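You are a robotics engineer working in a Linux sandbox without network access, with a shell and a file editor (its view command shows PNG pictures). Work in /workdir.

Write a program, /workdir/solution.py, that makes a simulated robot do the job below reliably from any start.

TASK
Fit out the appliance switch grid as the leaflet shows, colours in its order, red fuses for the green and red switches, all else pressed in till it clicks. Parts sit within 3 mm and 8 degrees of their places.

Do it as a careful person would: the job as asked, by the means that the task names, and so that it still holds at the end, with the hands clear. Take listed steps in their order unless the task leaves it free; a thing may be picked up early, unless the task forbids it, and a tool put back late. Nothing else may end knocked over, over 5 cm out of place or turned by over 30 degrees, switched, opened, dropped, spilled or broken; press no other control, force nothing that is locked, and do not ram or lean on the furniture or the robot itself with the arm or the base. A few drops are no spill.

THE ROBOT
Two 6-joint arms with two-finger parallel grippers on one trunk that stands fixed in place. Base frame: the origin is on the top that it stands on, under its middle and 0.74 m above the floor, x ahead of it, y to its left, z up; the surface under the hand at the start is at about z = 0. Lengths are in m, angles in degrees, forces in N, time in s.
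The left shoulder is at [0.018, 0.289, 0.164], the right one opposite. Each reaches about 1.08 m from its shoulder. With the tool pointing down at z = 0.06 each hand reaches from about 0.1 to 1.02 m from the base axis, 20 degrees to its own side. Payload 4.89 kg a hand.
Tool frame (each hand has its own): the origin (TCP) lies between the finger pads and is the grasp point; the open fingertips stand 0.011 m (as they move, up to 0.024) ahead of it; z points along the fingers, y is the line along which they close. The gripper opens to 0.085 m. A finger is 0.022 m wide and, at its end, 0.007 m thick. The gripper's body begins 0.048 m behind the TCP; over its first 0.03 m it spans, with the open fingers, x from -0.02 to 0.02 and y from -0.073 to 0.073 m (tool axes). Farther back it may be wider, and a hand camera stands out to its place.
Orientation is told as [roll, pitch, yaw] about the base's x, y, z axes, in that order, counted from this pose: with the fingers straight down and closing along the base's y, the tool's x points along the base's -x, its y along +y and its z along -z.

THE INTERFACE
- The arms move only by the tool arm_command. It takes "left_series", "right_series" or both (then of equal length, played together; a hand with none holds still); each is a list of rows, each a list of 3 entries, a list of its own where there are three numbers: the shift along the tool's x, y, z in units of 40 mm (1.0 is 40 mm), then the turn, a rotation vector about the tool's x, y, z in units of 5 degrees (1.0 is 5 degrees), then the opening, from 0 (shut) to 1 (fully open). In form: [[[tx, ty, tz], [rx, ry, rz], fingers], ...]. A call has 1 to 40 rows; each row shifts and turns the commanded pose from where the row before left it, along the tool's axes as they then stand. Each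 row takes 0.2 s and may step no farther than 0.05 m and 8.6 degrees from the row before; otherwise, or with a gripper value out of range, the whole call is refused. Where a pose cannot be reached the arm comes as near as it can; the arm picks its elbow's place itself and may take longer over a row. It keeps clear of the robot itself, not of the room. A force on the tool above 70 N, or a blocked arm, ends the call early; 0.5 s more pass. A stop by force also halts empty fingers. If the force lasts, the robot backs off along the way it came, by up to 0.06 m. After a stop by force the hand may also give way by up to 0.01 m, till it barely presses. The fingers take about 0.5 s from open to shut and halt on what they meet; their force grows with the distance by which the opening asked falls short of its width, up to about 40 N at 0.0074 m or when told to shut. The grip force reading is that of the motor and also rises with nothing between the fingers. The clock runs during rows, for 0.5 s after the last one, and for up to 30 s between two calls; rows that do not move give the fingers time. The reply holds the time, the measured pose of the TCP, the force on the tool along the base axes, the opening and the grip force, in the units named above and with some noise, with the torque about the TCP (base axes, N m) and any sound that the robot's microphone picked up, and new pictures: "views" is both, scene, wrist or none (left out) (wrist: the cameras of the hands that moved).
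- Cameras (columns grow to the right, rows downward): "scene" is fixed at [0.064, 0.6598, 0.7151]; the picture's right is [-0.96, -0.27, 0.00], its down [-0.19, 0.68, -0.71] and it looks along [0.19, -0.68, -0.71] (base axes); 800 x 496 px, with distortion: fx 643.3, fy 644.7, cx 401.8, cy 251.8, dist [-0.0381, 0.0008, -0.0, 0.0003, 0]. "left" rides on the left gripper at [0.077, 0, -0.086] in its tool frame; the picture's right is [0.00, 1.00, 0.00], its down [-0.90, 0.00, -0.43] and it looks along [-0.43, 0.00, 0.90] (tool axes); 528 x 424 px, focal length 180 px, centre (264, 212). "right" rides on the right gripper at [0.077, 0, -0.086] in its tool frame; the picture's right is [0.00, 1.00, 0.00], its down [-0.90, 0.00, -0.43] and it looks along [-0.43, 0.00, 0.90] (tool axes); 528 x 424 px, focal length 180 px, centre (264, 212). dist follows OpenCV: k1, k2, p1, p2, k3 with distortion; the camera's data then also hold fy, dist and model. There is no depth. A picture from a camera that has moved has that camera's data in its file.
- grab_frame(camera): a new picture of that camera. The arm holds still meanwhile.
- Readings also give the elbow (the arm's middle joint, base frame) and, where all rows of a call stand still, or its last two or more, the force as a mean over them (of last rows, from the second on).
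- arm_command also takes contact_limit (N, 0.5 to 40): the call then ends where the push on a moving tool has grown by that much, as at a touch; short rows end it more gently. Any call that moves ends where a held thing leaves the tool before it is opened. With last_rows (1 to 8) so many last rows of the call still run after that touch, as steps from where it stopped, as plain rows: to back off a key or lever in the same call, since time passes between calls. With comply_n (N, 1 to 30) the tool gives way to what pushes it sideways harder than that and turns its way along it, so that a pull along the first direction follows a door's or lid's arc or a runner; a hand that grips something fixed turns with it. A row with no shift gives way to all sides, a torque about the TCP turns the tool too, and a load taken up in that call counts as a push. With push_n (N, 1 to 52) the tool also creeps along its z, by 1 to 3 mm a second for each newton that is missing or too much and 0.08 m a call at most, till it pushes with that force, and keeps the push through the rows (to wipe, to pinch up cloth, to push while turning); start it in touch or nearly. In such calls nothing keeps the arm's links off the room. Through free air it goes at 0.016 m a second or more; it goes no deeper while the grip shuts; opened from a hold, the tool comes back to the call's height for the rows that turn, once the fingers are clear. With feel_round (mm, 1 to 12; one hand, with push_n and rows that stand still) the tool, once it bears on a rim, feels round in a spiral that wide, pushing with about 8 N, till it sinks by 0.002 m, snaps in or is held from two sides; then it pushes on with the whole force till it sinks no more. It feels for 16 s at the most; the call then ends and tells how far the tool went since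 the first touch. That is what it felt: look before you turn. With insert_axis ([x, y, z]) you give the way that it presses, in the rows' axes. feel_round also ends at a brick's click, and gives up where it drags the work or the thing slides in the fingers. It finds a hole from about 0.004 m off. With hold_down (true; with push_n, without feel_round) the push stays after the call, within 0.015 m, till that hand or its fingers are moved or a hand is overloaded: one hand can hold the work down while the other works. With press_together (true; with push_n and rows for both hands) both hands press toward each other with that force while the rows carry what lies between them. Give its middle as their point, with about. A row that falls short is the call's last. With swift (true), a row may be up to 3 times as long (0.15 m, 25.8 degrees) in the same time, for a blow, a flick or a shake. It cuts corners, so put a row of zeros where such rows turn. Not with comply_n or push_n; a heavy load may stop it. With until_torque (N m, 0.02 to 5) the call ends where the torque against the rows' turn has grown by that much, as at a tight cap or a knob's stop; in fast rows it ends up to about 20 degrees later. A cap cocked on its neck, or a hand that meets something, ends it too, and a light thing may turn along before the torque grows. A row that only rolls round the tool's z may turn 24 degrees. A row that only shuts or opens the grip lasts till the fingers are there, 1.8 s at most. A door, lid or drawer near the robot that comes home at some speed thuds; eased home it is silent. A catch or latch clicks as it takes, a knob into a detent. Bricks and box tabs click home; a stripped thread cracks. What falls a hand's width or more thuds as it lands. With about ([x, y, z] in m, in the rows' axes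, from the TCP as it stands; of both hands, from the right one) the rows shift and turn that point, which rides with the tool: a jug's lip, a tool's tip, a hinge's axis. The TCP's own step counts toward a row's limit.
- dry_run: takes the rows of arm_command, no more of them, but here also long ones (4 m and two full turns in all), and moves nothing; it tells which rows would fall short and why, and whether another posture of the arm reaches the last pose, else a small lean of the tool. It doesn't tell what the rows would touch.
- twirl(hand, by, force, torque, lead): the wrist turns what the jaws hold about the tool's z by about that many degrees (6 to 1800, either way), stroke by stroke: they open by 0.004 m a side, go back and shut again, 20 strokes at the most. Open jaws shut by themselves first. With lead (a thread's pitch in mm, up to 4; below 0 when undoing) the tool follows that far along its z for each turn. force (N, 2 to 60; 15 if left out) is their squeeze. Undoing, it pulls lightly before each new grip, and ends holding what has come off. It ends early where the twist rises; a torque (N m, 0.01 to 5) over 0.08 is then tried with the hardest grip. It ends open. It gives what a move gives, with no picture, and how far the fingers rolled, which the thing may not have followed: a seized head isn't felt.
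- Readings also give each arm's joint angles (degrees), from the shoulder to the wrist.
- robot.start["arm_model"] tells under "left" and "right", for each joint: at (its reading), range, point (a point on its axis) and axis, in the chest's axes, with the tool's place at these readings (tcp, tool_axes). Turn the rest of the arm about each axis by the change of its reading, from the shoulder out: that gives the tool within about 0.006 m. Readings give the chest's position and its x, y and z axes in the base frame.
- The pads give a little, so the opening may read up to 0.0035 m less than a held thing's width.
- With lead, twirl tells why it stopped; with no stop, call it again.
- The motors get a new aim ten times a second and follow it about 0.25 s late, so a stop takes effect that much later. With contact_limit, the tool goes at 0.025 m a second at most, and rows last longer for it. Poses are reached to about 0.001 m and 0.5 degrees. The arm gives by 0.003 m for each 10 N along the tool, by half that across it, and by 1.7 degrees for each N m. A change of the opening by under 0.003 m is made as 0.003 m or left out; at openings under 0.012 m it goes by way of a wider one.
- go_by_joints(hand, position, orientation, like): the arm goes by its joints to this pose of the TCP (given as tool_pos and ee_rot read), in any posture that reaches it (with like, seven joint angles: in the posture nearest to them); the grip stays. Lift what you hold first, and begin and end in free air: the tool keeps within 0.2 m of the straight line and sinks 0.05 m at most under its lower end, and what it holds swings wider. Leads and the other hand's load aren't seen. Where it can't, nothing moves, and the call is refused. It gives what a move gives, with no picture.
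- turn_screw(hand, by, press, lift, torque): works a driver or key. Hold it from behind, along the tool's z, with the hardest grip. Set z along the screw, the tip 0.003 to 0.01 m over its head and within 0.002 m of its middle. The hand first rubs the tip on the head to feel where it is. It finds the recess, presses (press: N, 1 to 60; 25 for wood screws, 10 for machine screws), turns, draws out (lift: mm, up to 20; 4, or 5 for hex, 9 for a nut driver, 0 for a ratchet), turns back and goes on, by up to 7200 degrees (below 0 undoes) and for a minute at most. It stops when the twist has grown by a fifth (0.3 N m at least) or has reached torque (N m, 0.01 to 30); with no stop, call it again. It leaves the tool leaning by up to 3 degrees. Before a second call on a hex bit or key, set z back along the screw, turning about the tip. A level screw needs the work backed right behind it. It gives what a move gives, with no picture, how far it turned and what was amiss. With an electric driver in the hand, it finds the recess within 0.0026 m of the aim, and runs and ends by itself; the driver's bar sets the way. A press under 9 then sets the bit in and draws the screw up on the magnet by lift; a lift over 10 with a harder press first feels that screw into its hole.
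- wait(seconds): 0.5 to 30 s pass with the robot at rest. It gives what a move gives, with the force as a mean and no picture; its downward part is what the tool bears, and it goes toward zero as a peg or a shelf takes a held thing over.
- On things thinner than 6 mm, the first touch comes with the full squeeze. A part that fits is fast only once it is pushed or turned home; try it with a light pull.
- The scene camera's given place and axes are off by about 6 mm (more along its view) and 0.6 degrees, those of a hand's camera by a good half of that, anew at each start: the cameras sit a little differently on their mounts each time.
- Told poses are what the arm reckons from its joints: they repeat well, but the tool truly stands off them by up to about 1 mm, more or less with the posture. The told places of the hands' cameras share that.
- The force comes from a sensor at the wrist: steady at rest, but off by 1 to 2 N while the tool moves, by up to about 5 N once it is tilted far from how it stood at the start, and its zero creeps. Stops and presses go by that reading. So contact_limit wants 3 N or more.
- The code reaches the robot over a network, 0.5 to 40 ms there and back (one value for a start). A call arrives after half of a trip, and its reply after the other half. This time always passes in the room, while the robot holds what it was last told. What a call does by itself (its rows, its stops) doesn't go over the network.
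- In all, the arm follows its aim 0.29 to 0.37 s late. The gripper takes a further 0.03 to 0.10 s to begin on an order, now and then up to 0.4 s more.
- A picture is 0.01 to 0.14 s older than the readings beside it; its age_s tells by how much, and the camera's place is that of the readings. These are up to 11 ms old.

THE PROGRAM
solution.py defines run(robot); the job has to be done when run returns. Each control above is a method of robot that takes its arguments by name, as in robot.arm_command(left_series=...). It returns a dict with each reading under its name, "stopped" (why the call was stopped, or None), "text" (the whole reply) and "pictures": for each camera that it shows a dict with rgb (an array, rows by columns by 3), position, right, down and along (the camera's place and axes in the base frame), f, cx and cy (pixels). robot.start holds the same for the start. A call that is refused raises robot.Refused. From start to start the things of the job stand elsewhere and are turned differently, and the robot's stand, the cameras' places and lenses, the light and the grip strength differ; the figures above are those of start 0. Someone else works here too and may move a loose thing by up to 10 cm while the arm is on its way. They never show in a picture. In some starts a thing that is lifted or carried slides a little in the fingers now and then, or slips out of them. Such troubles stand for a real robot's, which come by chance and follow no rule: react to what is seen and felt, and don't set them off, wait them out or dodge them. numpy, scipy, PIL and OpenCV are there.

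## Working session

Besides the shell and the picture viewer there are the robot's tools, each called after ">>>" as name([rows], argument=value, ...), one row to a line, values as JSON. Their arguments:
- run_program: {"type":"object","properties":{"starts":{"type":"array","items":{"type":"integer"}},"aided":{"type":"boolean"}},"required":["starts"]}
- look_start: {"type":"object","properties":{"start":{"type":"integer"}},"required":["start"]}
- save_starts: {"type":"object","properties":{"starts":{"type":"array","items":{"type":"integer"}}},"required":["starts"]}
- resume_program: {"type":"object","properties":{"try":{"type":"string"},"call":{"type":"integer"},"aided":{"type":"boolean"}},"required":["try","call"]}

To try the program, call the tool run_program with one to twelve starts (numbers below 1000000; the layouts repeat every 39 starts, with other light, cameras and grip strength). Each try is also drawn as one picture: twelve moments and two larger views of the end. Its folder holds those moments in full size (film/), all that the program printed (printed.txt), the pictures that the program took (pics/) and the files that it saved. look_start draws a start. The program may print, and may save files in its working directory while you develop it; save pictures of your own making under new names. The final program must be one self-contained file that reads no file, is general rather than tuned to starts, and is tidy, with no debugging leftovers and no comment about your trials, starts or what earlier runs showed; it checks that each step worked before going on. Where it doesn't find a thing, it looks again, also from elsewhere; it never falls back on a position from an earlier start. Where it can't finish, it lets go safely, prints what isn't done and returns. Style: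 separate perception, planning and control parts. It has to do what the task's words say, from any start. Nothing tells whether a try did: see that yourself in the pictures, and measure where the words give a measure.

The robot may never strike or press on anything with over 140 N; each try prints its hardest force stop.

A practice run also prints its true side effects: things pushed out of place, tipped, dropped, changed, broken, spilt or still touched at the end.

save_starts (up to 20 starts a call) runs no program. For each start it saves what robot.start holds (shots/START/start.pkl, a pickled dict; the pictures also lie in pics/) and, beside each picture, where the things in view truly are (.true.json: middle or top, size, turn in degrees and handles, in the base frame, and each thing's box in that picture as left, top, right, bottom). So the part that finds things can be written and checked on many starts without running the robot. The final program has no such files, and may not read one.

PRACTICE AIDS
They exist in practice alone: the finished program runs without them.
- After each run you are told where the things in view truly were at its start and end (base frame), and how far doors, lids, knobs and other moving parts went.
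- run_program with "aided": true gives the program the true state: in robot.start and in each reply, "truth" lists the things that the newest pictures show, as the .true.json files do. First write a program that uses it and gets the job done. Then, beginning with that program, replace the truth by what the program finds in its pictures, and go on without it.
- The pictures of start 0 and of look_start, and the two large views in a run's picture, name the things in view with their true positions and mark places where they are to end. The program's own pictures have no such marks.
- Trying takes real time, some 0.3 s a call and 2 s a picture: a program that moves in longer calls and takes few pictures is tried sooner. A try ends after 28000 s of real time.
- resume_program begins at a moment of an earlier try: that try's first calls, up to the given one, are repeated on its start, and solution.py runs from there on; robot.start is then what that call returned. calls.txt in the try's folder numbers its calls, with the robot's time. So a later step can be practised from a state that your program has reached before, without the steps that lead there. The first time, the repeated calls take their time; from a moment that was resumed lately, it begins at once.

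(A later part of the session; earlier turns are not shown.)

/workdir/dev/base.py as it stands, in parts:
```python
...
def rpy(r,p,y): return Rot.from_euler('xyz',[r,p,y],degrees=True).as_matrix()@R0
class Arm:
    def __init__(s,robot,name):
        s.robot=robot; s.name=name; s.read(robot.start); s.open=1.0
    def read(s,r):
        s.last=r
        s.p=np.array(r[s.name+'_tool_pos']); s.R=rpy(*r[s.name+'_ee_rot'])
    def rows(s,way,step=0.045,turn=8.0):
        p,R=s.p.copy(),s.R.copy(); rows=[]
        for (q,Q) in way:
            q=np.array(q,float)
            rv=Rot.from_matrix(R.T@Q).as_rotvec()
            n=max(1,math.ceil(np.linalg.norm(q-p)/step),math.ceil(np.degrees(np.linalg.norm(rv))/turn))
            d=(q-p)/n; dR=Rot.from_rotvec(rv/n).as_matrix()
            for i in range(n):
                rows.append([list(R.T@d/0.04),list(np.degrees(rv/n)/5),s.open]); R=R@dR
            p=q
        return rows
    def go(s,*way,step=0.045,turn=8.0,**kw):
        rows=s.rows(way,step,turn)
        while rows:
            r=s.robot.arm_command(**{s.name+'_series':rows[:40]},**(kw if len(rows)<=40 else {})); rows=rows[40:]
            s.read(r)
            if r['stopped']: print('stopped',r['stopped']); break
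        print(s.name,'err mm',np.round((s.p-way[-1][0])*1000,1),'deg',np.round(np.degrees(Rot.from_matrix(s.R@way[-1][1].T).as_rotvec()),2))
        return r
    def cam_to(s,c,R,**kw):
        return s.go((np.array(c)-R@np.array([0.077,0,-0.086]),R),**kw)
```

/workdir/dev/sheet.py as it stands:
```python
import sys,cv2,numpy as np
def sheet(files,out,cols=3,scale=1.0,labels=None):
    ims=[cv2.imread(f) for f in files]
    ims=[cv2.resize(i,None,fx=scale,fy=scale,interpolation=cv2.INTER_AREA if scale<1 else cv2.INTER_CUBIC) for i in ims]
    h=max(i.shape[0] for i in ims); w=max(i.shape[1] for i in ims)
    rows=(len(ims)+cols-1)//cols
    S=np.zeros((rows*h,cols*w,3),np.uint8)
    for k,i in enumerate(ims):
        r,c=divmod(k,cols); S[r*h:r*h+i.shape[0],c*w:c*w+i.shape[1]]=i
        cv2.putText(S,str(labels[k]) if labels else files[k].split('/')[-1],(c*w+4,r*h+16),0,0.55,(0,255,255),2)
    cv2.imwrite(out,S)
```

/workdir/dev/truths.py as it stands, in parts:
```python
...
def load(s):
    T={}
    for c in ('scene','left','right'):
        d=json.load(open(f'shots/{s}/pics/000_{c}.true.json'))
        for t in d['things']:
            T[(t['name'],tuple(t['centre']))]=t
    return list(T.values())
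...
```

View /workdir/view/b.png

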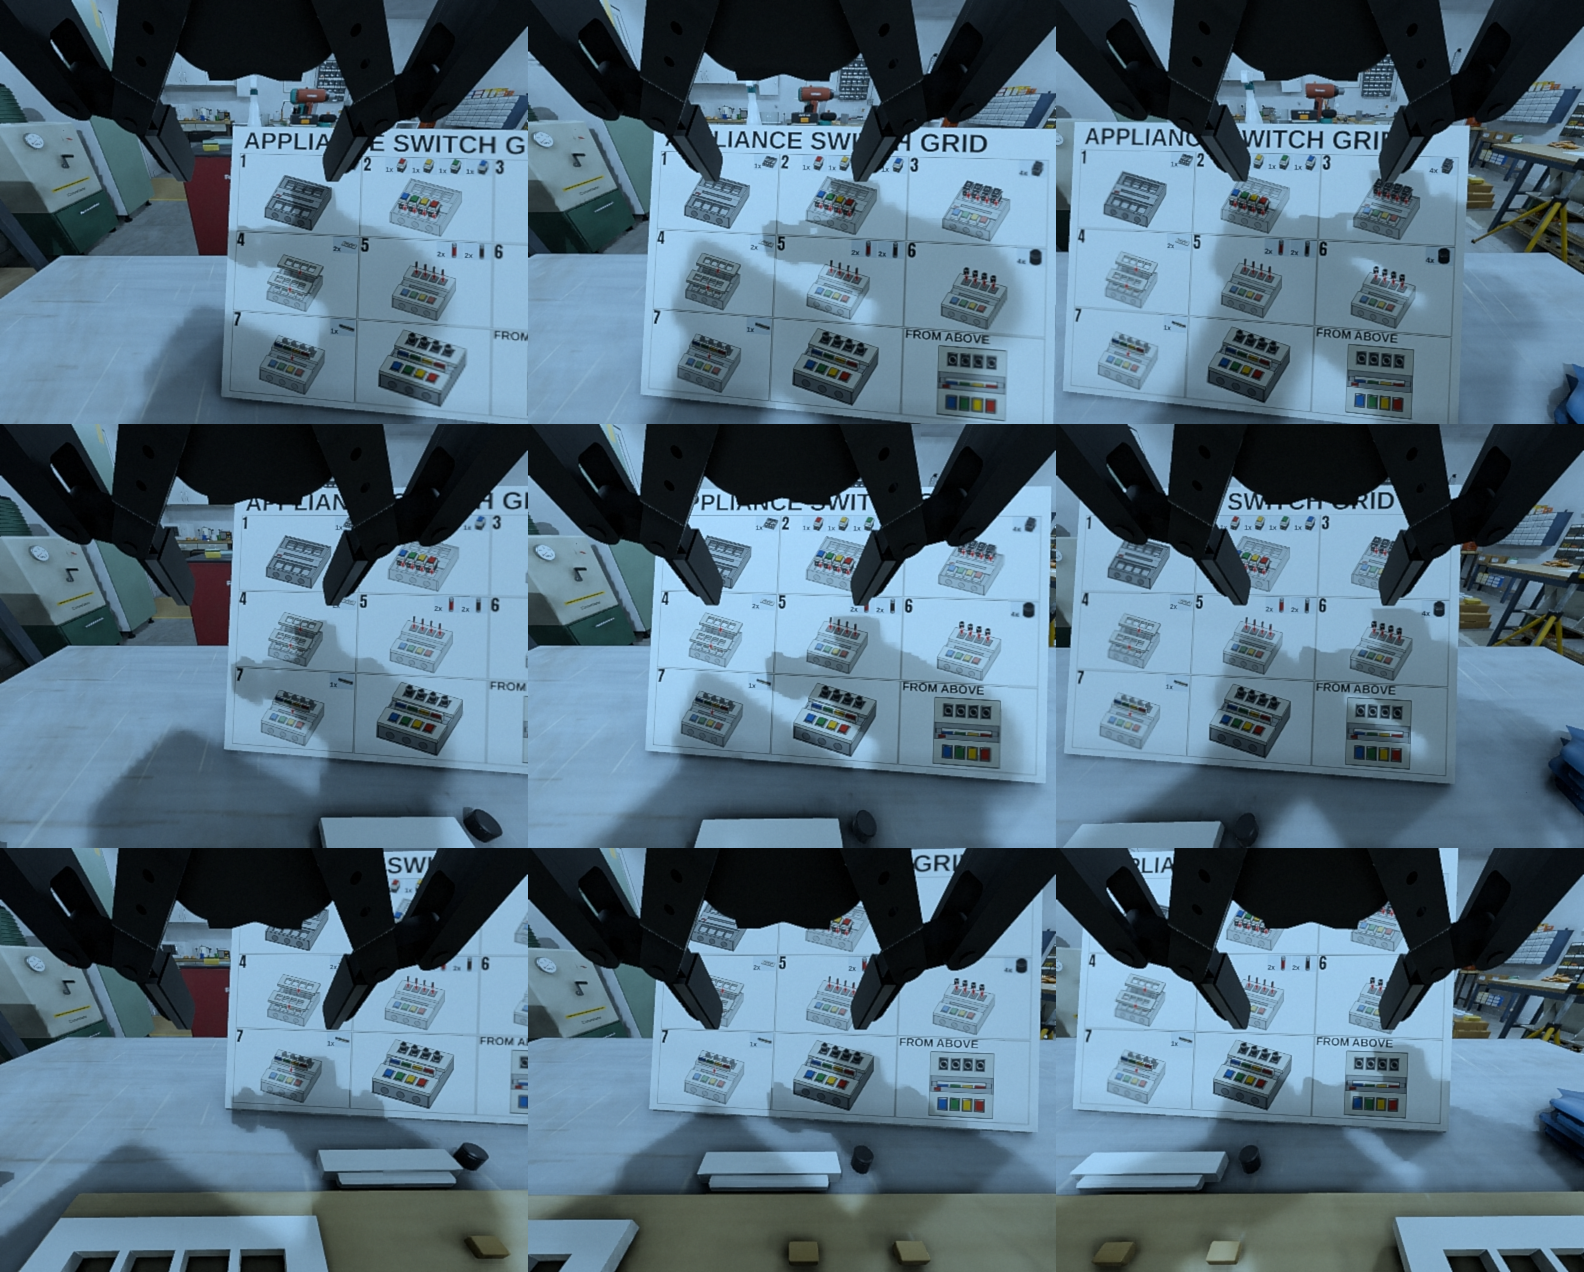

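```bash
cd /workdir; python3 -c "
import sys,glob; sys.path.insert(0,'dev')
import cv2,numpy as np
f=sorted(glob.glob('runs/004_start0/pics/*.png'))[13:]
ims=[cv2.rotate(cv2.imread(x),cv2.ROTATE_180) for x in f]
cv2.imwrite('view/b.png',np.vstack([np.hstack([ims[3*r+c] for c in range(3)]) for r in range(3)]))
"
```

```text
(no output)
```

View /workdir/view/b.png

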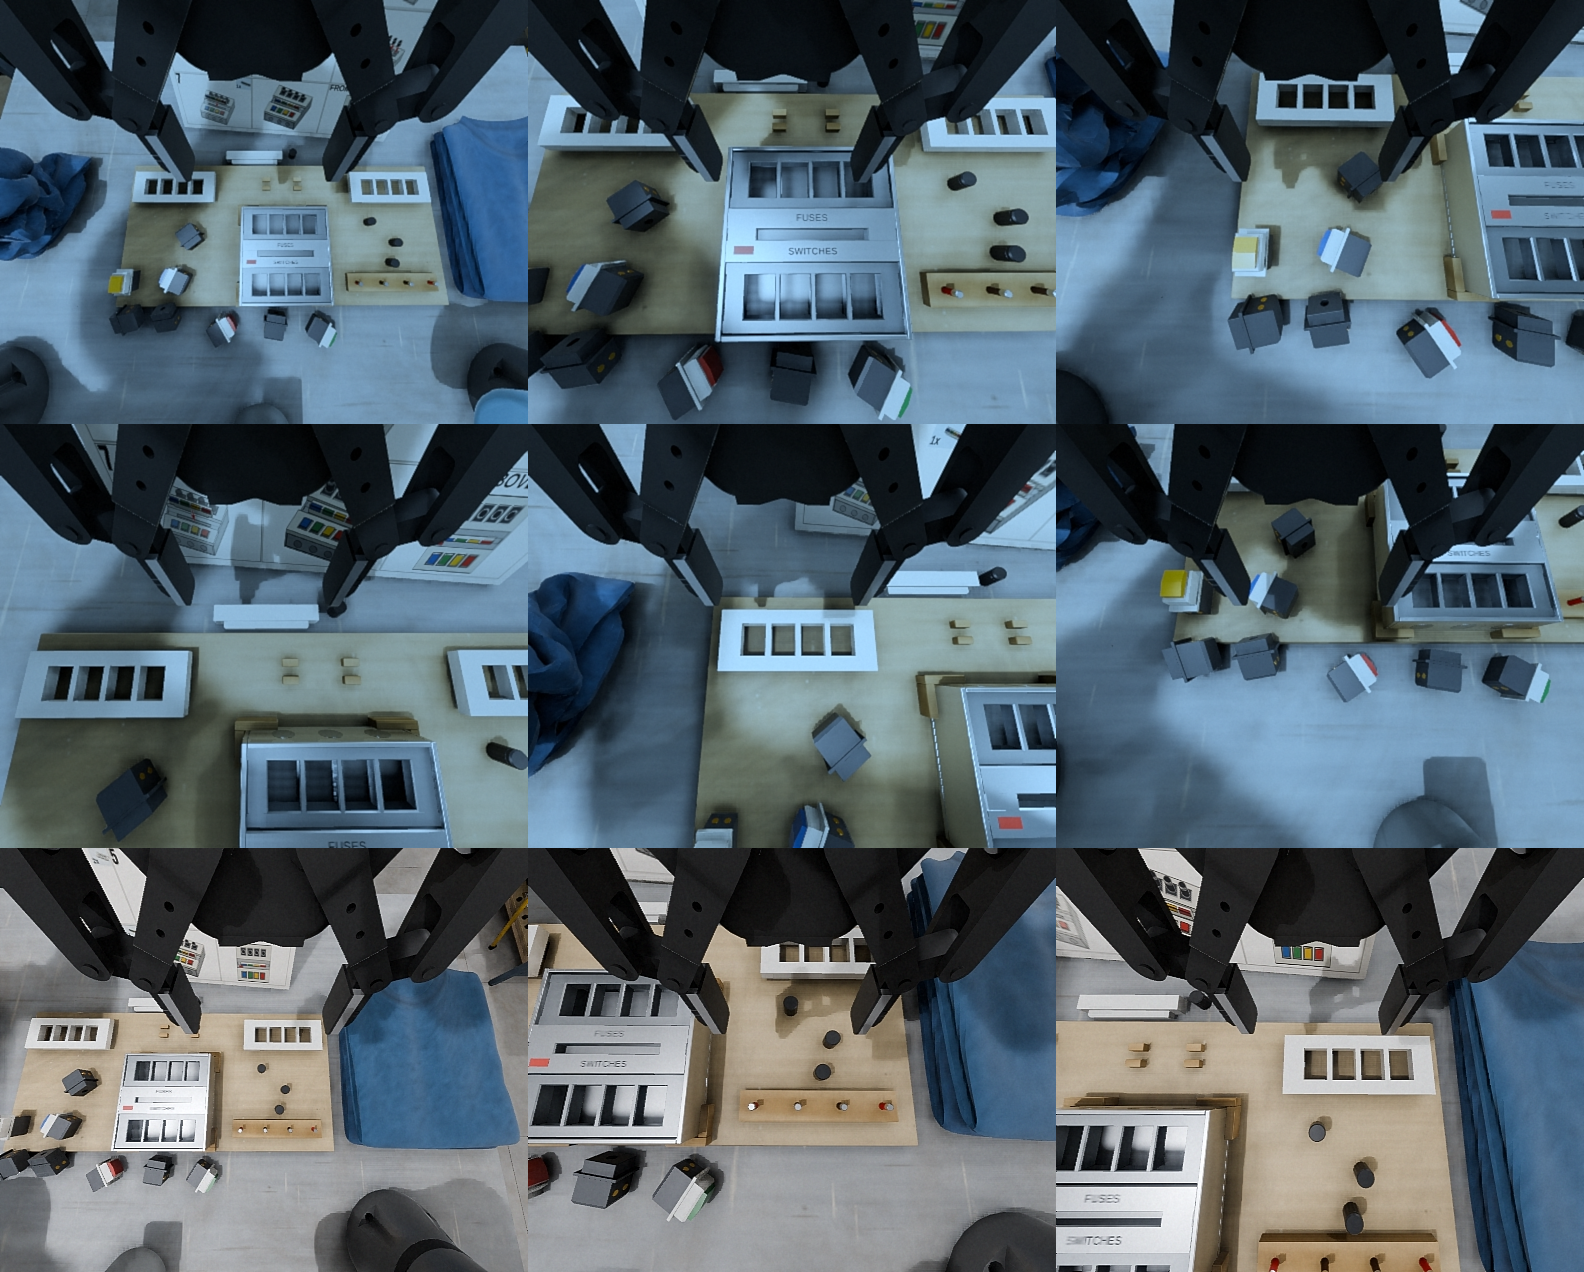

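```bash
cd /workdir; python3 - <<'E'
import sys,json; sys.path.insert(0,'/workdir/dev')
import collections
seen=collections.Counter()
for s in range(40):
    for c in ('scene','left','right'):
        d=json.load(open(f'shots/{s}/pics/000_{c}.true.json'))
        for k in d:
            if k not in('time_s','things'): print(s,c,k,d[k])
        for t in d['things']:
            if 'size' not in t or t['name'] not in ('brown fuse','red fuse','fuse holder','fuse cap') and 'switch' not in t['name'].split()[-1]:
                if t['name']!='cover plate': print(s,c,t)
E
```

```text
1 scene {'name': 'name strip', 'centre': [0.477, 0.142, 0.007], 'size': [0.112, 0.014, 0.026], 'yaw': -87.0, 'tilt': 90, 'foot_top_z': [0.0, 0.014], 'box': [347, 215, 395, 230]}
1 scene {'name': 'switch grid leaflet', 'centre': [0.616, 0.014, 0.133], 'size': [0.42, 0.193, 0.265], 'yaw': -93.0, 'tilt': 0, 'foot_top_z': [0.0, 0.265], 'box': [340, 81, 534, 230]}
1 left {'name': 'name strip', 'centre': [0.477, 0.142, 0.007], 'size': [0.112, 0.014, 0.026], 'yaw': -87.0, 'tilt': 90, 'foot_top_z': [0.0, 0.014], 'box': [81, 69, 150, 91]}
1 left {'name': 'switch grid leaflet', 'centre': [0.616, 0.014, 0.133], 'size': [0.42, 0.193, 0.265], 'yaw': -93.0, 'tilt': 0, 'foot_top_z': [0.0, 0.265], 'box': [0, 104, 186, 271]}
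1 right {'name': 'name strip', 'centre': [0.477, 0.142, 0.007], 'size': [0.112, 0.014, 0.026], 'yaw': -87.0, 'tilt': 90, 'foot_top_z': [0.0, 0.014], 'box': [376, 124, 439, 142]}
1 right {'name': 'switch grid leaflet', 'centre': [0.616, 0.014, 0.133], 'size': [0.42, 0.193, 0.265], 'yaw': -93.0, 'tilt': 0, 'foot_top_z': [0.0, 0.265], 'box': [220, 150, 528, 323]}
8 scene {'name': 'name strip', 'centre': [0.39, 0.116, 0.019], 'size': [0.112, 0.014, 0.026], 'yaw': 2.0, 'tilt': 90, 'foot_top_z': [0.012, 0.026], 'box': [387, 191, 402, 236]}
8 scene {'name': 'blue work t-shirt', 'centre': [0.328, 0.579, 0.054], 'corners': [[0.263, 0.5, 0.059], [0.419, 0.476, 0.026], [0.426, 0.67, 0.003], [0.285, 0.675, 0.016]], 'top_z': 0.155, 'own_corners': [[0.417, 0.55, 0.002], [0.368, 0.568, 0.001], [0.431, 0.64, 0.016], [0.401, 0.622, 0.005]], 'lies_open': 0.1, 'neck': [0.298, 0.584, 0.098], 'box': [156, 175, 253, 256]}
8 scene {'name': 'folded blue t-shirt', 'centre': [0.341, -0.347, 0.029], 'size': [0.286, 0.372, 0.02], 'yaw': -89.0, 'tilt': 0, 'foot_top_z': [0.02, 0.039], 'box': [526, 183, 638, 324]}
8 left {'name': 'name strip', 'centre': [0.39, 0.116, 0.019], 'size': [0.112, 0.014, 0.026], 'yaw': 2.0, 'tilt': 90, 'foot_top_z': [0.012, 0.026], 'box': [100, 120, 131, 174]}
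8 left {'name': 'blue work t-shirt', 'centre': [0.328, 0.579, 0.054], 'corners': [[0.263, 0.5, 0.059], [0.419, 0.476, 0.026], [0.426, 0.67, 0.003], [0.285, 0.675, 0.016]], 'top_z': 0.155, 'own_corners': [[0.417, 0.55, 0.002], [0.368, 0.568, 0.001], [0.431, 0.64, 0.016], [0.401, 0.622, 0.005]], 'lies_open': 0.1, 'neck': [0.298, 0.584, 0.098], 'box': [277, 52, 394, 168]}
8 left {'name': 'folded blue t-shirt', 'centre': [0.341, -0.347, 0.029], 'size': [0.286, 0.372, 0.02], 'yaw': -89.0, 'tilt': 0, 'foot_top_z': [0.02, 0.039]}
8 right {'name': 'name strip', 'centre': [0.39, 0.116, 0.019], 'size': [0.112, 0.014, 0.026], 'yaw': 2.0, 'tilt': 90, 'foot_top_z': [0.012, 0.026]}
8 right {'name': 'blue work t-shirt', 'centre': [0.328, 0.579, 0.054], 'corners': [[0.263, 0.5, 0.059], [0.419, 0.476, 0.026], [0.426, 0.67, 0.003], [0.285, 0.675, 0.016]], 'top_z': 0.155, 'own_corners': [[0.417, 0.55, 0.002], [0.368, 0.568, 0.001], [0.431, 0.64, 0.016], [0.401, 0.622, 0.005]], 'lies_open': 0.1, 'neck': [0.298, 0.584, 0.098]}
8 right {'name': 'folded blue t-shirt', 'centre': [0.341, -0.347, 0.029], 'size': [0.286, 0.372, 0.02], 'yaw': -89.0, 'tilt': 0, 'foot_top_z': [0.02, 0.039], 'box': [105, 0, 325, 85]}
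10 scene {'name': 'name strip', 'centre': [0.482, -0.028, 0.007], 'size': [0.112, 0.014, 0.026], 'yaw': -84.0, 'tilt': 90, 'foot_top_z': [0.0, 0.014], 'box': [492, 224, 539, 268]}
10 scene {'name': 'switch grid leaflet', 'centre': [0.619, 0.081, 0.133], 'size': [0.42, 0.193, 0.265], 'yaw': -92.0, 'tilt': 0, 'foot_top_z': [0.0, 0.265], 'box': [435, 9, 674, 271]}
10 left {'name': 'name strip', 'centre': [0.482, -0.028, 0.007], 'size': [0.112, 0.014, 0.026], 'yaw': -84.0, 'tilt': 90, 'foot_top_z': [0.0, 0.014], 'box': [96, 144, 159, 164]}
10 left {'name': 'switch grid leaflet', 'centre': [0.619, 0.081, 0.133], 'size': [0.42, 0.193, 0.265], 'yaw': -92.0, 'tilt': 0, 'foot_top_z': [0.0, 0.265], 'box': [0, 172, 307, 366]}
10 right {'name': 'name strip', 'centre': [0.482, -0.028, 0.007], 'size': [0.112, 0.014, 0.026], 'yaw': -84.0, 'tilt': 90, 'foot_top_z': [0.0, 0.014], 'box': [361, 130, 429, 150]}
10 right {'name': 'switch grid leaflet', 'centre': [0.619, 0.081, 0.133], 'size': [0.42, 0.193, 0.265], 'yaw': -92.0, 'tilt': 0, 'foot_top_z': [0.0, 0.265], 'box': [319, 159, 528, 356]}
25 scene {'name': 'name strip', 'centre': [0.37, 0.06, 0.025], 'size': [0.112, 0.014, 0.026], 'yaw': -90.0, 'tilt': 0, 'foot_top_z': [0.012, 0.038], 'box': [348, 234, 392, 275]}
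25 left {'name': 'name strip', 'centre': [0.37, 0.06, 0.025], 'size': [0.112, 0.014, 0.026], 'yaw': -90.0, 'tilt': 0, 'foot_top_z': [0.012, 0.038], 'box': [0, 65, 66, 80]}
25 right {'name': 'name strip', 'centre': [0.37, 0.06, 0.025], 'size': [0.112, 0.014, 0.026], 'yaw': -90.0, 'tilt': 0, 'foot_top_z': [0.012, 0.038]}
26 scene {'name': 'name strip', 'centre': [0.484, 0.0, 0.007], 'size': [0.112, 0.014, 0.026], 'yaw': -96.0, 'tilt': 90, 'foot_top_z': [0.0, 0.014], 'box': [506, 236, 539, 290]}
26 scene {'name': 'switch grid leaflet', 'centre': [0.658, 0.007, 0.133], 'size': [0.42, 0.193, 0.265], 'yaw': -91.0, 'tilt': 0, 'foot_top_z': [0.0, 0.265], 'box': [502, 53, 715, 333]}
26 left {'name': 'name strip', 'centre': [0.484, 0.0, 0.007], 'size': [0.112, 0.014, 0.026], 'yaw': -96.0, 'tilt': 90, 'foot_top_z': [0.0, 0.014], 'box': [90, 127, 157, 147]}
26 left {'name': 'switch grid leaflet', 'centre': [0.658, 0.007, 0.133], 'size': [0.42, 0.193, 0.265], 'yaw': -91.0, 'tilt': 0, 'foot_top_z': [0.0, 0.265], 'box': [0, 175, 243, 360]}
26 right {'name': 'name strip', 'centre': [0.484, 0.0, 0.007], 'size': [0.112, 0.014, 0.026], 'yaw': -96.0, 'tilt': 90, 'foot_top_z': [0.0, 0.014], 'box': [323, 134, 383, 154]}
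26 right {'name': 'switch grid leaflet', 'centre': [0.658, 0.007, 0.133], 'size': [0.42, 0.193, 0.265], 'yaw': -91.0, 'tilt': 0, 'foot_top_z': [0.0, 0.265], 'box': [241, 180, 528, 358]}
27 scene {'name': 'name strip', 'centre': [0.42, -0.04, 0.025], 'size': [0.112, 0.014, 0.026], 'yaw': -90.0, 'tilt': 0, 'foot_top_z': [0.012, 0.038], 'box': [358, 230, 407, 239]}
27 scene {'name': 'switch grid leaflet', 'centre': [0.631, 0.015, 0.133], 'size': [0.42, 0.193, 0.265], 'yaw': -83.0, 'tilt': 0, 'foot_top_z': [0.0, 0.265], 'box': [250, 65, 453, 201]}
27 left {'name': 'name strip', 'centre': [0.42, -0.04, 0.025], 'size': [0.112, 0.014, 0.026], 'yaw': -90.0, 'tilt': 0, 'foot_top_z': [0.012, 0.038], 'box': [15, 17, 109, 36]}
27 left {'name': 'switch grid leaflet', 'centre': [0.631, 0.015, 0.133], 'size': [0.42, 0.193, 0.265], 'yaw': -83.0, 'tilt': 0, 'foot_top_z': [0.0, 0.265], 'box': [0, 102, 259, 300]}
27 right {'name': 'name strip', 'centre': [0.42, -0.04, 0.025], 'size': [0.112, 0.014, 0.026], 'yaw': -90.0, 'tilt': 0, 'foot_top_z': [0.012, 0.038], 'box': [481, 0, 528, 22]}
27 right {'name': 'switch grid leaflet', 'centre': [0.631, 0.015, 0.133], 'size': [0.42, 0.193, 0.265], 'yaw': -83.0, 'tilt': 0, 'foot_top_z': [0.0, 0.265], 'box': [358, 109, 528, 334]}
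28 scene {'name': 'name strip', 'centre': [0.432, 0.068, 0.019], 'size': [0.112, 0.014, 0.026], 'yaw': 149.0, 'tilt': 90, 'foot_top_z': [0.012, 0.026], 'box': [333, 223, 348, 278]}
28 scene {'name': 'switch grid leaflet', 'centre': [0.648, 0.023, 0.133], 'size': [0.42, 0.193, 0.265], 'yaw': -95.0, 'tilt': 0, 'foot_top_z': [0.0, 0.265], 'box': [150, 20, 413, 242]}
28 left {'name': 'name strip', 'centre': [0.432, 0.068, 0.019], 'size': [0.112, 0.014, 0.026], 'yaw': 149.0, 'tilt': 90, 'foot_top_z': [0.012, 0.026], 'box': [103, 93, 134, 158]}
28 left {'name': 'switch grid leaflet', 'centre': [0.648, 0.023, 0.133], 'size': [0.42, 0.193, 0.265], 'yaw': -95.0, 'tilt': 0, 'foot_top_z': [0.0, 0.265], 'box': [0, 180, 223, 381]}
28 right {'name': 'name strip', 'centre': [0.432, 0.068, 0.019], 'size': [0.112, 0.014, 0.026], 'yaw': 149.0, 'tilt': 90, 'foot_top_z': [0.012, 0.026], 'box': [384, 18, 457, 105]}
28 right {'name': 'switch grid leaflet', 'centre': [0.648, 0.023, 0.133], 'size': [0.42, 0.193, 0.265], 'yaw': -95.0, 'tilt': 0, 'foot_top_z': [0.0, 0.265], 'box': [241, 135, 528, 339]}
31 scene {'name': 'name strip', 'centre': [0.443, -0.048, 0.019], 'size': [0.112, 0.014, 0.026], 'yaw': -171.0, 'tilt': 90, 'foot_top_z': [0.012, 0.026], 'box': [466, 263, 529, 303]}
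31 left {'name': 'name strip', 'centre': [0.443, -0.048, 0.019], 'size': [0.112, 0.014, 0.026], 'yaw': -171.0, 'tilt': 90, 'foot_top_z': [0.012, 0.026], 'box': [54, 40, 104, 115]}
31 right {'name': 'name strip', 'centre': [0.443, -0.048, 0.019], 'size': [0.112, 0.014, 0.026], 'yaw': -171.0, 'tilt': 90, 'foot_top_z': [0.012, 0.026], 'box': [301, 80, 317, 143]}
34 scene {'name': 'name strip', 'centre': [0.128, 0.283, 0.007], 'size': [0.112, 0.014, 0.026], 'yaw': 85.0, 'tilt': 90, 'foot_top_z': [0.0, 0.014], 'box': [272, 326, 289, 337]}
34 scene {'name': 'switch grid leaflet', 'centre': [0.587, 0.162, 0.133], 'size': [0.42, 0.193, 0.265], 'yaw': -90.0, 'tilt': 0, 'foot_top_z': [0.0, 0.265], 'box': [235, 114, 400, 218]}
34 left {'name': 'name strip', 'centre': [0.128, 0.283, 0.007], 'size': [0.112, 0.014, 0.026], 'yaw': 85.0, 'tilt': 90, 'foot_top_z': [0.0, 0.014]}
34 left {'name': 'switch grid leaflet', 'centre': [0.587, 0.162, 0.133], 'size': [0.42, 0.193, 0.265], 'yaw': -90.0, 'tilt': 0, 'foot_top_z': [0.0, 0.265], 'box': [0, 154, 273, 303]}
34 right {'name': 'name strip', 'centre': [0.128, 0.283, 0.007], 'size': [0.112, 0.014, 0.026], 'yaw': 85.0, 'tilt': 90, 'foot_top_z': [0.0, 0.014]}
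34 right {'name': 'switch grid leaflet', 'centre': [0.587, 0.162, 0.133], 'size': [0.42, 0.193, 0.265], 'yaw': -90.0, 'tilt': 0, 'foot_top_z': [0.0, 0.265], 'box': [376, 65, 528, 185]}
36 scene {'name': 'name strip', 'centre': [0.383, 0.125, 0.019], 'size': [0.112, 0.014, 0.026], 'yaw': 135.0, 'tilt': 90, 'foot_top_z': [0.012, 0.026], 'box': [352, 194, 399, 218]}
36 scene {'name': 'blue work t-shirt', 'centre': [0.328, 0.529, 0.054], 'corners': [[0.263, 0.45, 0.059], [0.419, 0.426, 0.026], [0.426, 0.62, 0.003], [0.285, 0.625, 0.016]], 'top_z': 0.155, 'own_corners': [[0.417, 0.5, 0.002], [0.368, 0.518, 0.001], [0.431, 0.59, 0.016], [0.401, 0.572, 0.005]], 'lies_open': 0.1, 'neck': [0.298, 0.534, 0.098], 'box': [170, 113, 275, 195]}
36 scene {'name': 'switch grid leaflet', 'centre': [0.576, 0.021, 0.133], 'size': [0.42, 0.193, 0.265], 'yaw': -88.0, 'tilt': 0, 'foot_top_z': [0.0, 0.265], 'box': [356, 42, 574, 229]}
36 left {'name': 'name strip', 'centre': [0.383, 0.125, 0.019], 'size': [0.112, 0.014, 0.026], 'yaw': 135.0, 'tilt': 90, 'foot_top_z': [0.012, 0.026], 'box': [68, 97, 112, 158]}
36 left {'name': 'blue work t-shirt', 'centre': [0.328, 0.529, 0.054], 'corners': [[0.263, 0.45, 0.059], [0.419, 0.426, 0.026], [0.426, 0.62, 0.003], [0.285, 0.625, 0.016]], 'top_z': 0.155, 'own_corners': [[0.417, 0.5, 0.002], [0.368, 0.518, 0.001], [0.431, 0.59, 0.016], [0.401, 0.572, 0.005]], 'lies_open': 0.1, 'neck': [0.298, 0.534, 0.098], 'box': [263, 0, 446, 156]}
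36 left {'name': 'switch grid leaflet', 'centre': [0.576, 0.021, 0.133], 'size': [0.42, 0.193, 0.265], 'yaw': -88.0, 'tilt': 0, 'foot_top_z': [0.0, 0.265], 'box': [0, 177, 185, 387]}
36 right {'name': 'name strip', 'centre': [0.383, 0.125, 0.019], 'size': [0.112, 0.014, 0.026], 'yaw': 135.0, 'tilt': 90, 'foot_top_z': [0.012, 0.026], 'box': [524, 0, 528, 15]}
36 right {'name': 'blue work t-shirt', 'centre': [0.328, 0.529, 0.054], 'corners': [[0.263, 0.45, 0.059], [0.419, 0.426, 0.026], [0.426, 0.62, 0.003], [0.285, 0.625, 0.016]], 'top_z': 0.155, 'own_corners': [[0.417, 0.5, 0.002], [0.368, 0.518, 0.001], [0.431, 0.59, 0.016], [0.401, 0.572, 0.005]], 'lies_open': 0.1, 'neck': [0.298, 0.534, 0.098]}
36 right {'name': 'switch grid leaflet', 'centre': [0.576, 0.021, 0.133], 'size': [0.42, 0.193, 0.265], 'yaw': -88.0, 'tilt': 0, 'foot_top_z': [0.0, 0.265], 'box': [310, 56, 528, 233]}
37 scene {'name': 'name strip', 'centre': [0.456, -0.059, 0.019], 'size': [0.112, 0.014, 0.026], 'yaw': 77.0, 'tilt': 90, 'foot_top_z': [0.012, 0.026], 'box': [399, 157, 455, 175]}
37 scene {'name': 'switch grid leaflet', 'centre': [0.625, -0.095, 0.133], 'size': [0.42, 0.193, 0.265], 'yaw': -91.0, 'tilt': 0, 'foot_top_z': [0.0, 0.265], 'box': [314, -6, 563, 142]}
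37 left {'name': 'name strip', 'centre': [0.456, -0.059, 0.019], 'size': [0.112, 0.014, 0.026], 'yaw': 77.0, 'tilt': 90, 'foot_top_z': [0.012, 0.026], 'box': [63, 97, 134, 126]}
37 left {'name': 'switch grid leaflet', 'centre': [0.625, -0.095, 0.133], 'size': [0.42, 0.193, 0.265], 'yaw': -91.0, 'tilt': 0, 'foot_top_z': [0.0, 0.265], 'box': [0, 148, 213, 316]}
37 right {'name': 'name strip', 'centre': [0.456, -0.059, 0.019], 'size': [0.112, 0.014, 0.026], 'yaw': 77.0, 'tilt': 90, 'foot_top_z': [0.012, 0.026], 'box': [344, 140, 402, 164]}
37 right {'name': 'switch grid leaflet', 'centre': [0.625, -0.095, 0.133], 'size': [0.42, 0.193, 0.265], 'yaw': -91.0, 'tilt': 0, 'foot_top_z': [0.0, 0.265], 'box': [245, 183, 528, 355]}
38 scene {'name': 'name strip', 'centre': [0.452, -0.003, 0.019], 'size': [0.112, 0.014, 0.026], 'yaw': 99.0, 'tilt': 90, 'foot_top_z': [0.012, 0.026], 'box': [426, 199, 475, 213]}
38 scene {'name': 'switch grid leaflet', 'centre': [0.626, -0.004, 0.133], 'size': [0.42, 0.193, 0.265], 'yaw': -89.0, 'tilt': 0, 'foot_top_z': [0.0, 0.265], 'box': [364, 48, 568, 185]}
38 left {'name': 'name strip', 'centre': [0.452, -0.003, 0.019], 'size': [0.112, 0.014, 0.026], 'yaw': 99.0, 'tilt': 90, 'foot_top_z': [0.012, 0.026], 'box': [0, 72, 40, 98]}
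38 left {'name': 'switch grid leaflet', 'centre': [0.626, -0.004, 0.133], 'size': [0.42, 0.193, 0.265], 'yaw': -89.0, 'tilt': 0, 'foot_top_z': [0.0, 0.265], 'box': [0, 133, 166, 302]}
38 right {'name': 'name strip', 'centre': [0.452, -0.003, 0.019], 'size': [0.112, 0.014, 0.026], 'yaw': 99.0, 'tilt': 90, 'foot_top_z': [0.012, 0.026], 'box': [289, 101, 352, 126]}
38 right {'name': 'switch grid leaflet', 'centre': [0.626, -0.004, 0.133], 'size': [0.42, 0.193, 0.265], 'yaw': -89.0, 'tilt': 0, 'foot_top_z': [0.0, 0.265], 'box': [175, 154, 528, 322]}
```

```bash
cd /workdir; python3 -c "
import sys; sys.path.insert(0,'dev')
from sheet import sheet
sheet([f'shots/{i}/pics/000_scene.png' for i in range(20,29)],'view/s3.png',3,0.8,list(range(20,29)))
sheet([f'shots/{i}/pics/000_scene.png' for i in range(29,40)],'view/s4.png',3,0.7,list(range(29,40)))
"
```

```text
(no output)
```

View /workdir/view/s2.png

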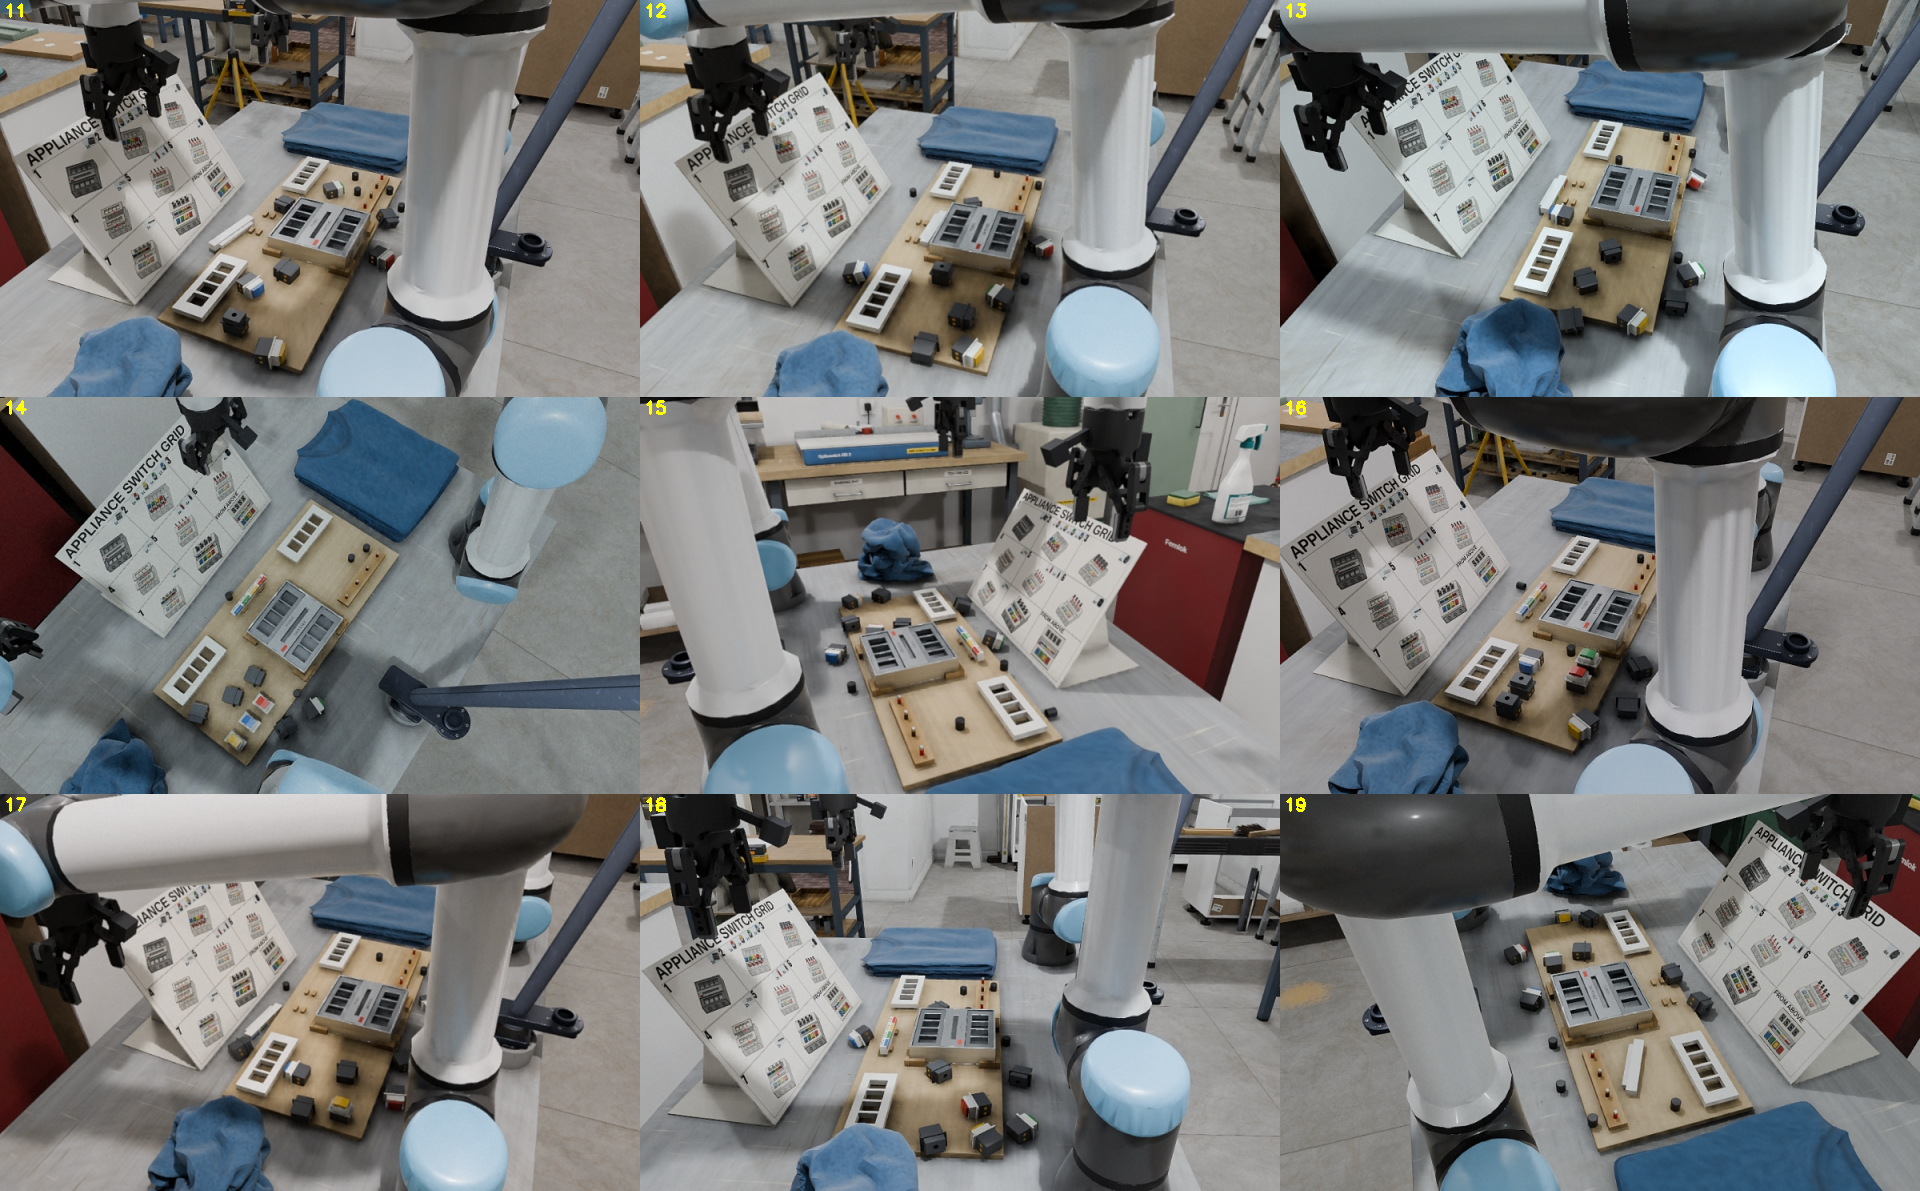

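```bash
cd /workdir; python3 - <<'E'
import re
s=open('dev/base.py').read()
s=s.replace("s.robot=robot; s.name=name; s.read(robot.start); s.open=1.0","s.robot=robot; s.name=name; s.read(robot.start); s.open=1.0; s.cp,s.cR=s.p.copy(),s.R.copy()")
s=s.replace("p,R=s.p.copy(),s.R.copy(); rows=[]","p,R=s.cp.copy(),s.cR.copy(); rows=[]")
s=s.replace("            p=q\n        return rows","            p=q\n        s.cp,s.cR=p,R\n        return rows")
s=s.replace("if r['stopped']: print('stopped',r['stopped']); break","if r['stopped']: print('stopped',r['stopped']); s.cp,s.cR=s.p.copy(),s.R.copy(); break")
open('dev/base.py','w').write(s)
E
cat dev/base.py > solution.py; cat >> solution.py <<'E'
def run(robot):
    L=Arm(robot,'left'); R=Arm(robot,'right')
    R.go(((0.45,-0.45,0.35),rpy(0,0,0)))
    L.go(((0.40,0.15,0.30),rpy(0,0,0)))
    L.cam_to((0.38,0.1,0.28),rpy(0,-50,0))
    Q=rpy(0,-72,-3)
    up=np.array([0.469,0,0.883]); n=np.array([-0.883,0,0.469]); Z=Rot.from_euler('z',-3,degrees=True).as_matrix()
    for s in (0.225,0.14,0.055):
        for y in (0.135,0,-0.135):
            c=np.array([0.616,0.014,0])+Z@(np.array([-0.0965,y,0])+s*up+0.10*n)
            L.cam_to(c,Q,views='wrist')
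    L.cam_to((0.35,0.1,0.25),Q)
    L.go(((0.35,0.1,0.25),rpy(0,0,0)))
    # holders upright at (0.325,0.135),(0.325,0.181)
    for c,o in (((0.31,0.158,0.135),(0,-20,0)),((0.27,0.158,0.11),(0,-40,0)),((0.325,0.21,0.11),(0,-40,-90)),((0.38,0.158,0.11),(0,-40,-180)),((0.36,0.158,0.2),(0,-20,-90)),
                ((0.24,0.01,0.16),(0,-20,0)),((0.29,0.01,0.16),(0,-20,0)),((0.34,0.01,0.16),(0,-20,0)),((0.37,0.21,0.13),(0,-20,0)),((0.33,0.21,0.12),(0,-35,0)),
                ((0.2,0.2,0.15),(0,-20,0)),((0.15,0.137,0.12),(0,-20,0))):
        L.cam_to(c,rpy(*o),views='wrist')
    L.go(((0.35,0.2,0.3),rpy(0,0,0)))
    # the gripper seen by the other hand
    L.go(((0.35,0.15,0.25),rpy(0,0,0)))
    R.cam_to((0.33,-0.15,0.36),rpy(0,-20,90))
    R.cam_to((0.33,-0.05,0.34),rpy(0,-50,90),views='wrist')
    for yaw in (45,90,135):
        L.go(((0.35,0.15,0.25),rpy(0,0,-yaw)))
        robot.grab_frame(camera='right')
    L.go(((0.35,0.15,0.25),rpy(0,0,-90)))
    for o in (0.5,0.3,0.0):
        L.open=o
        r=L.go(((0.35,0.15,0.25),rpy(0,0,-90)),views='wrist')
        print(r['left_finger_gap'],r['left_finger_force'])
        robot.grab_frame(camera='right')
E
```

```text
(no output)
```

>>> run_program(starts=[1])

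```text
start 1: the program ran to its end; ended at 63 s after 43 calls; force stops 1, the hardest at 85 N; side effects: none; picture: runs/005_start1/film.png
truly, at the start (base frame, m): blue fridge switch middle [0.174, 0.104, 0.013], turned -84.0 degrees; fuse holder middle [0.325, 0.135, 0.031], turned -90.0 degrees; fuse cap middle [0.189, -0.114, 0.009], turned 170.0 degrees; green hood switch middle [0.269, 0.137, 0.025], turned -141.0 degrees; fuse holder middle [0.325, 0.181, 0.031], turned -90.0 degrees; fuse cap middle [0.477, -0.043, 0.009], turned -71.0 degrees; yellow washer switch middle [0.235, 0.313, 0.02], turned 87.0 degrees; fuse holder middle [0.153, 0.234, 0.012], turned 143.0 degrees; fuse cap middle [0.27, -0.201, 0.021], turned 126.0 degrees; red hob switch middle [0.178, 0.169, 0.018], turned 176.0 degrees; fuse holder middle [0.319, 0.297, 0.024], turned -153.0 degrees; fuse cap middle [0.333, -0.194, 0.021], turned 122.0 degrees; cover plate middle [0.41, 0.21, 0.024], turned -90.0 degrees; cover plate middle [0.41, -0.19, 0.024], turned -90.0 degrees; name strip middle [0.477, 0.142, 0.007], turned -87.0 degrees; switch grid leaflet middle [0.616, 0.014, 0.133], turned -93.0 degrees
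truly, at the end (base frame, m): blue fridge switch middle [0.174, 0.104, 0.013], turned -84.0 degrees; fuse holder middle [0.324, 0.137, 0.031], turned -90.0 degrees; fuse cap middle [0.189, -0.114, 0.009], turned 170.0 degrees; green hood switch middle [0.268, 0.139, 0.025], turned -141.0 degrees; fuse holder middle [0.318, 0.184, 0.031], turned -94.0 degrees; fuse cap middle [0.477, -0.043, 0.009], turned -71.0 degrees; yellow washer switch middle [0.234, 0.314, 0.02], turned 82.0 degrees; fuse holder middle [0.153, 0.234, 0.012], turned 143.0 degrees; fuse cap middle [0.27, -0.2, 0.021], turned 126.0 degrees; red hob switch middle [0.177, 0.169, 0.018], turned 177.0 degrees; fuse holder middle [0.317, 0.31, 0.022], turned 96.0 degrees; fuse cap middle [0.333, -0.192, 0.021], turned 122.0 degrees; cover plate middle [0.387, 0.238, 0.022], turned -111.0 degrees; cover plate middle [0.41, -0.188, 0.024], turned -90.0 degrees; name strip middle [0.477, 0.142, 0.007], turned -87.0 degrees; steel grid frame middle [0.289, 0.011, 0.032], turned -90.0 degrees
right err mm [-0.2 -0.3 -0.4] deg [ 0.3 -0.1  0. ]
left err mm [-0.2 -0.9 -0.5] deg [0.1 0.  0. ]
left err mm [ 0.2 -0.3 -0.2] deg [-0.13  0.3   0.05]
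left err mm [-0.7  0.2 -0.5] deg [-0.05  0.3  -0.09]
left err mm [-0.6 -0.4 -0.4] deg [0.04 0.2  0.2 ]
left err mm [ 0.6  1.1 -0.8] deg [-0.02  0.2   0.  ]
left err mm [-0.2 -0.2 -0.6] deg [-0.05  0.2  -0.09]
left err mm [-0.6 -0.4 -0.3] deg [0.01 0.2  0.1 ]
left err mm [-0.2 -0.2 -0.7] deg [0.01 0.2  0.1 ]
left err mm [-0.   0.6 -0.8] deg [-0.09  0.1  -0.09]
left err mm [-0.4  0.9 -0.9] deg [-0.02  0.2   0.  ]
left err mm [-0.9  0.8 -1.4] deg [0.07 0.2  0.19]
left err mm [ 0.4  0.4 -0.3] deg [-0.02  0.2   0.  ]
left err mm [-0.5  0.3  0.1] deg [-0.   0.1  0.2]
left err mm [-0.6  1.4 -0.1] deg [0.19 0.3  0.27]
left err mm [ 0.4  1.1 -0.5] deg [-0.23  0.2   0.11]
left err mm [30.1 32.9 -0.4] deg [2.200e-01 1.000e-02 4.636e+01]
left err mm [ 89.4 -29.3  -0.4] deg [  0.2   -0.19 136.46]
left err mm [ -5.2  73.3 -51.4] deg [-18.64  -8.18  46.47]
left err mm [ 42.6  67.5 -33.5] deg [-18.84  -7.91  46.62]
left err mm [ 27.7 104.2 -33.8] deg [-18.9   -7.79  46.44]
left err mm [ 11.6 140.4 -34.2] deg [-18.96  -7.7   46.46]
stopped stopped in row 5 (left hand): the force on the tool passed its limit at 85 N (the readings are from after the stop); the commanded pose is now the measured one
left err mm [-84.6  25.6 -47.3] deg [-19.04  -7.74  46.42]
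left err mm [ 0.6 -1.   1.2] deg [-0.08 -0.3   0.14]
left err mm [ 0.7 -0.9  1.1] deg [-0.09 -0.4   0.07]
left err mm [ 0.  -1.5  0.6] deg [ 0.09 -0.4   0.13]
left err mm [-0.6 -0.1  1.4] deg [-0.2 -0.4 -0.2]
left err mm [-0.1 -1.   1.5] deg [ 0.2 -0.3 -0.2]
right err mm [-1.2  0.1  1.5] deg [0.2 0.  0.2]
right err mm [-1.6 -0.6  1.8] deg [-0.3  -0.13 -0.05]
left err mm [ 0.1 -0.6  1.5] deg [-0.35 -0.21  0.1 ]
left err mm [ 0.2 -0.7  1.3] deg [-0.1  0.1  0.1]
left err mm [ 0.2 -0.7  1.3] deg [-0.21 -0.07 -0.1 ]
left err mm [ 0.1 -0.7  1.2] deg [-0.1 -0.3  0.1]
left err mm [ 0.1 -0.8  1.2] deg [-0.1 -0.3  0.1]
0.0428 0.0
left err mm [ 0.1 -0.8  1.2] deg [-0.1 -0.3  0.1]
0.026 0.1
left err mm [ 0.1 -0.7  1.2] deg [-0.1 -0.3  0.1]
0.0 32.7
```

```bash
cd /workdir; python3 -c "
import sys,glob; sys.path.insert(0,'dev')
import cv2,numpy as np
f=sorted(glob.glob('runs/005_start1/pics/*.png'))[3:]
print(f)
ims=[cv2.rotate(cv2.imread(x),cv2.ROTATE_180) for x in f]
cr=[cv2.resize(i[120:380,114:414],None,fx=2,fy=2,interpolation=cv2.INTER_CUBIC) for i in ims[:9]]
cv2.imwrite('view/b.png',np.vstack([np.hstack([cr[3*r+c] for c in range(3)]) for r in range(3)]))
cv2.imwrite('view/c.png',np.vstack([np.hstack([ims[9+3*r+c] for c in range(3)]) for r in range(4)]))
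cv2.imwrite('view/d.png',np.vstack([np.hstack([(ims+ims)[21+3*r+c] for c in range(3)]) for r in range(3)]))
"
```

```text
['runs/005_start1/pics/005_left.png', 'runs/005_start1/pics/006_left.png', 'runs/005_start1/pics/007_left.png', 'runs/005_start1/pics/008_left.png', 'runs/005_start1/pics/010_left.png', 'runs/005_start1/pics/011_left.png', 'runs/005_start1/pics/012_left.png', 'runs/005_start1/pics/013_left.png', 'runs/005_start1/pics/015_left.png', 'runs/005_start1/pics/019_left.png', 'runs/005_start1/pics/020_left.png', 'runs/005_start1/pics/021_left.png', 'runs/005_start1/pics/022_left.png', 'runs/005_start1/pics/024_left.png', 'runs/005_start1/pics/025_left.png', 'runs/005_start1/pics/026_left.png', 'runs/005_start1/pics/027_left.png', 'runs/005_start1/pics/029_left.png', 'runs/005_start1/pics/030_left.png', 'runs/005_start1/pics/031_left.png', 'runs/005_start1/pics/033_left.png', 'runs/005_start1/pics/038_right.png', 'runs/005_start1/pics/040_right.png', 'runs/005_start1/pics/043_right.png', 'runs/005_start1/pics/045_right.png', 'runs/005_start1/pics/047_left.png', 'runs/005_start1/pics/048_right.png', 'runs/005_start1/pics/049_left.png', 'runs/005_start1/pics/051_right.png', 'runs/005_start1/pics/052_left.png', 'runs/005_start1/pics/053_right.png']
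```

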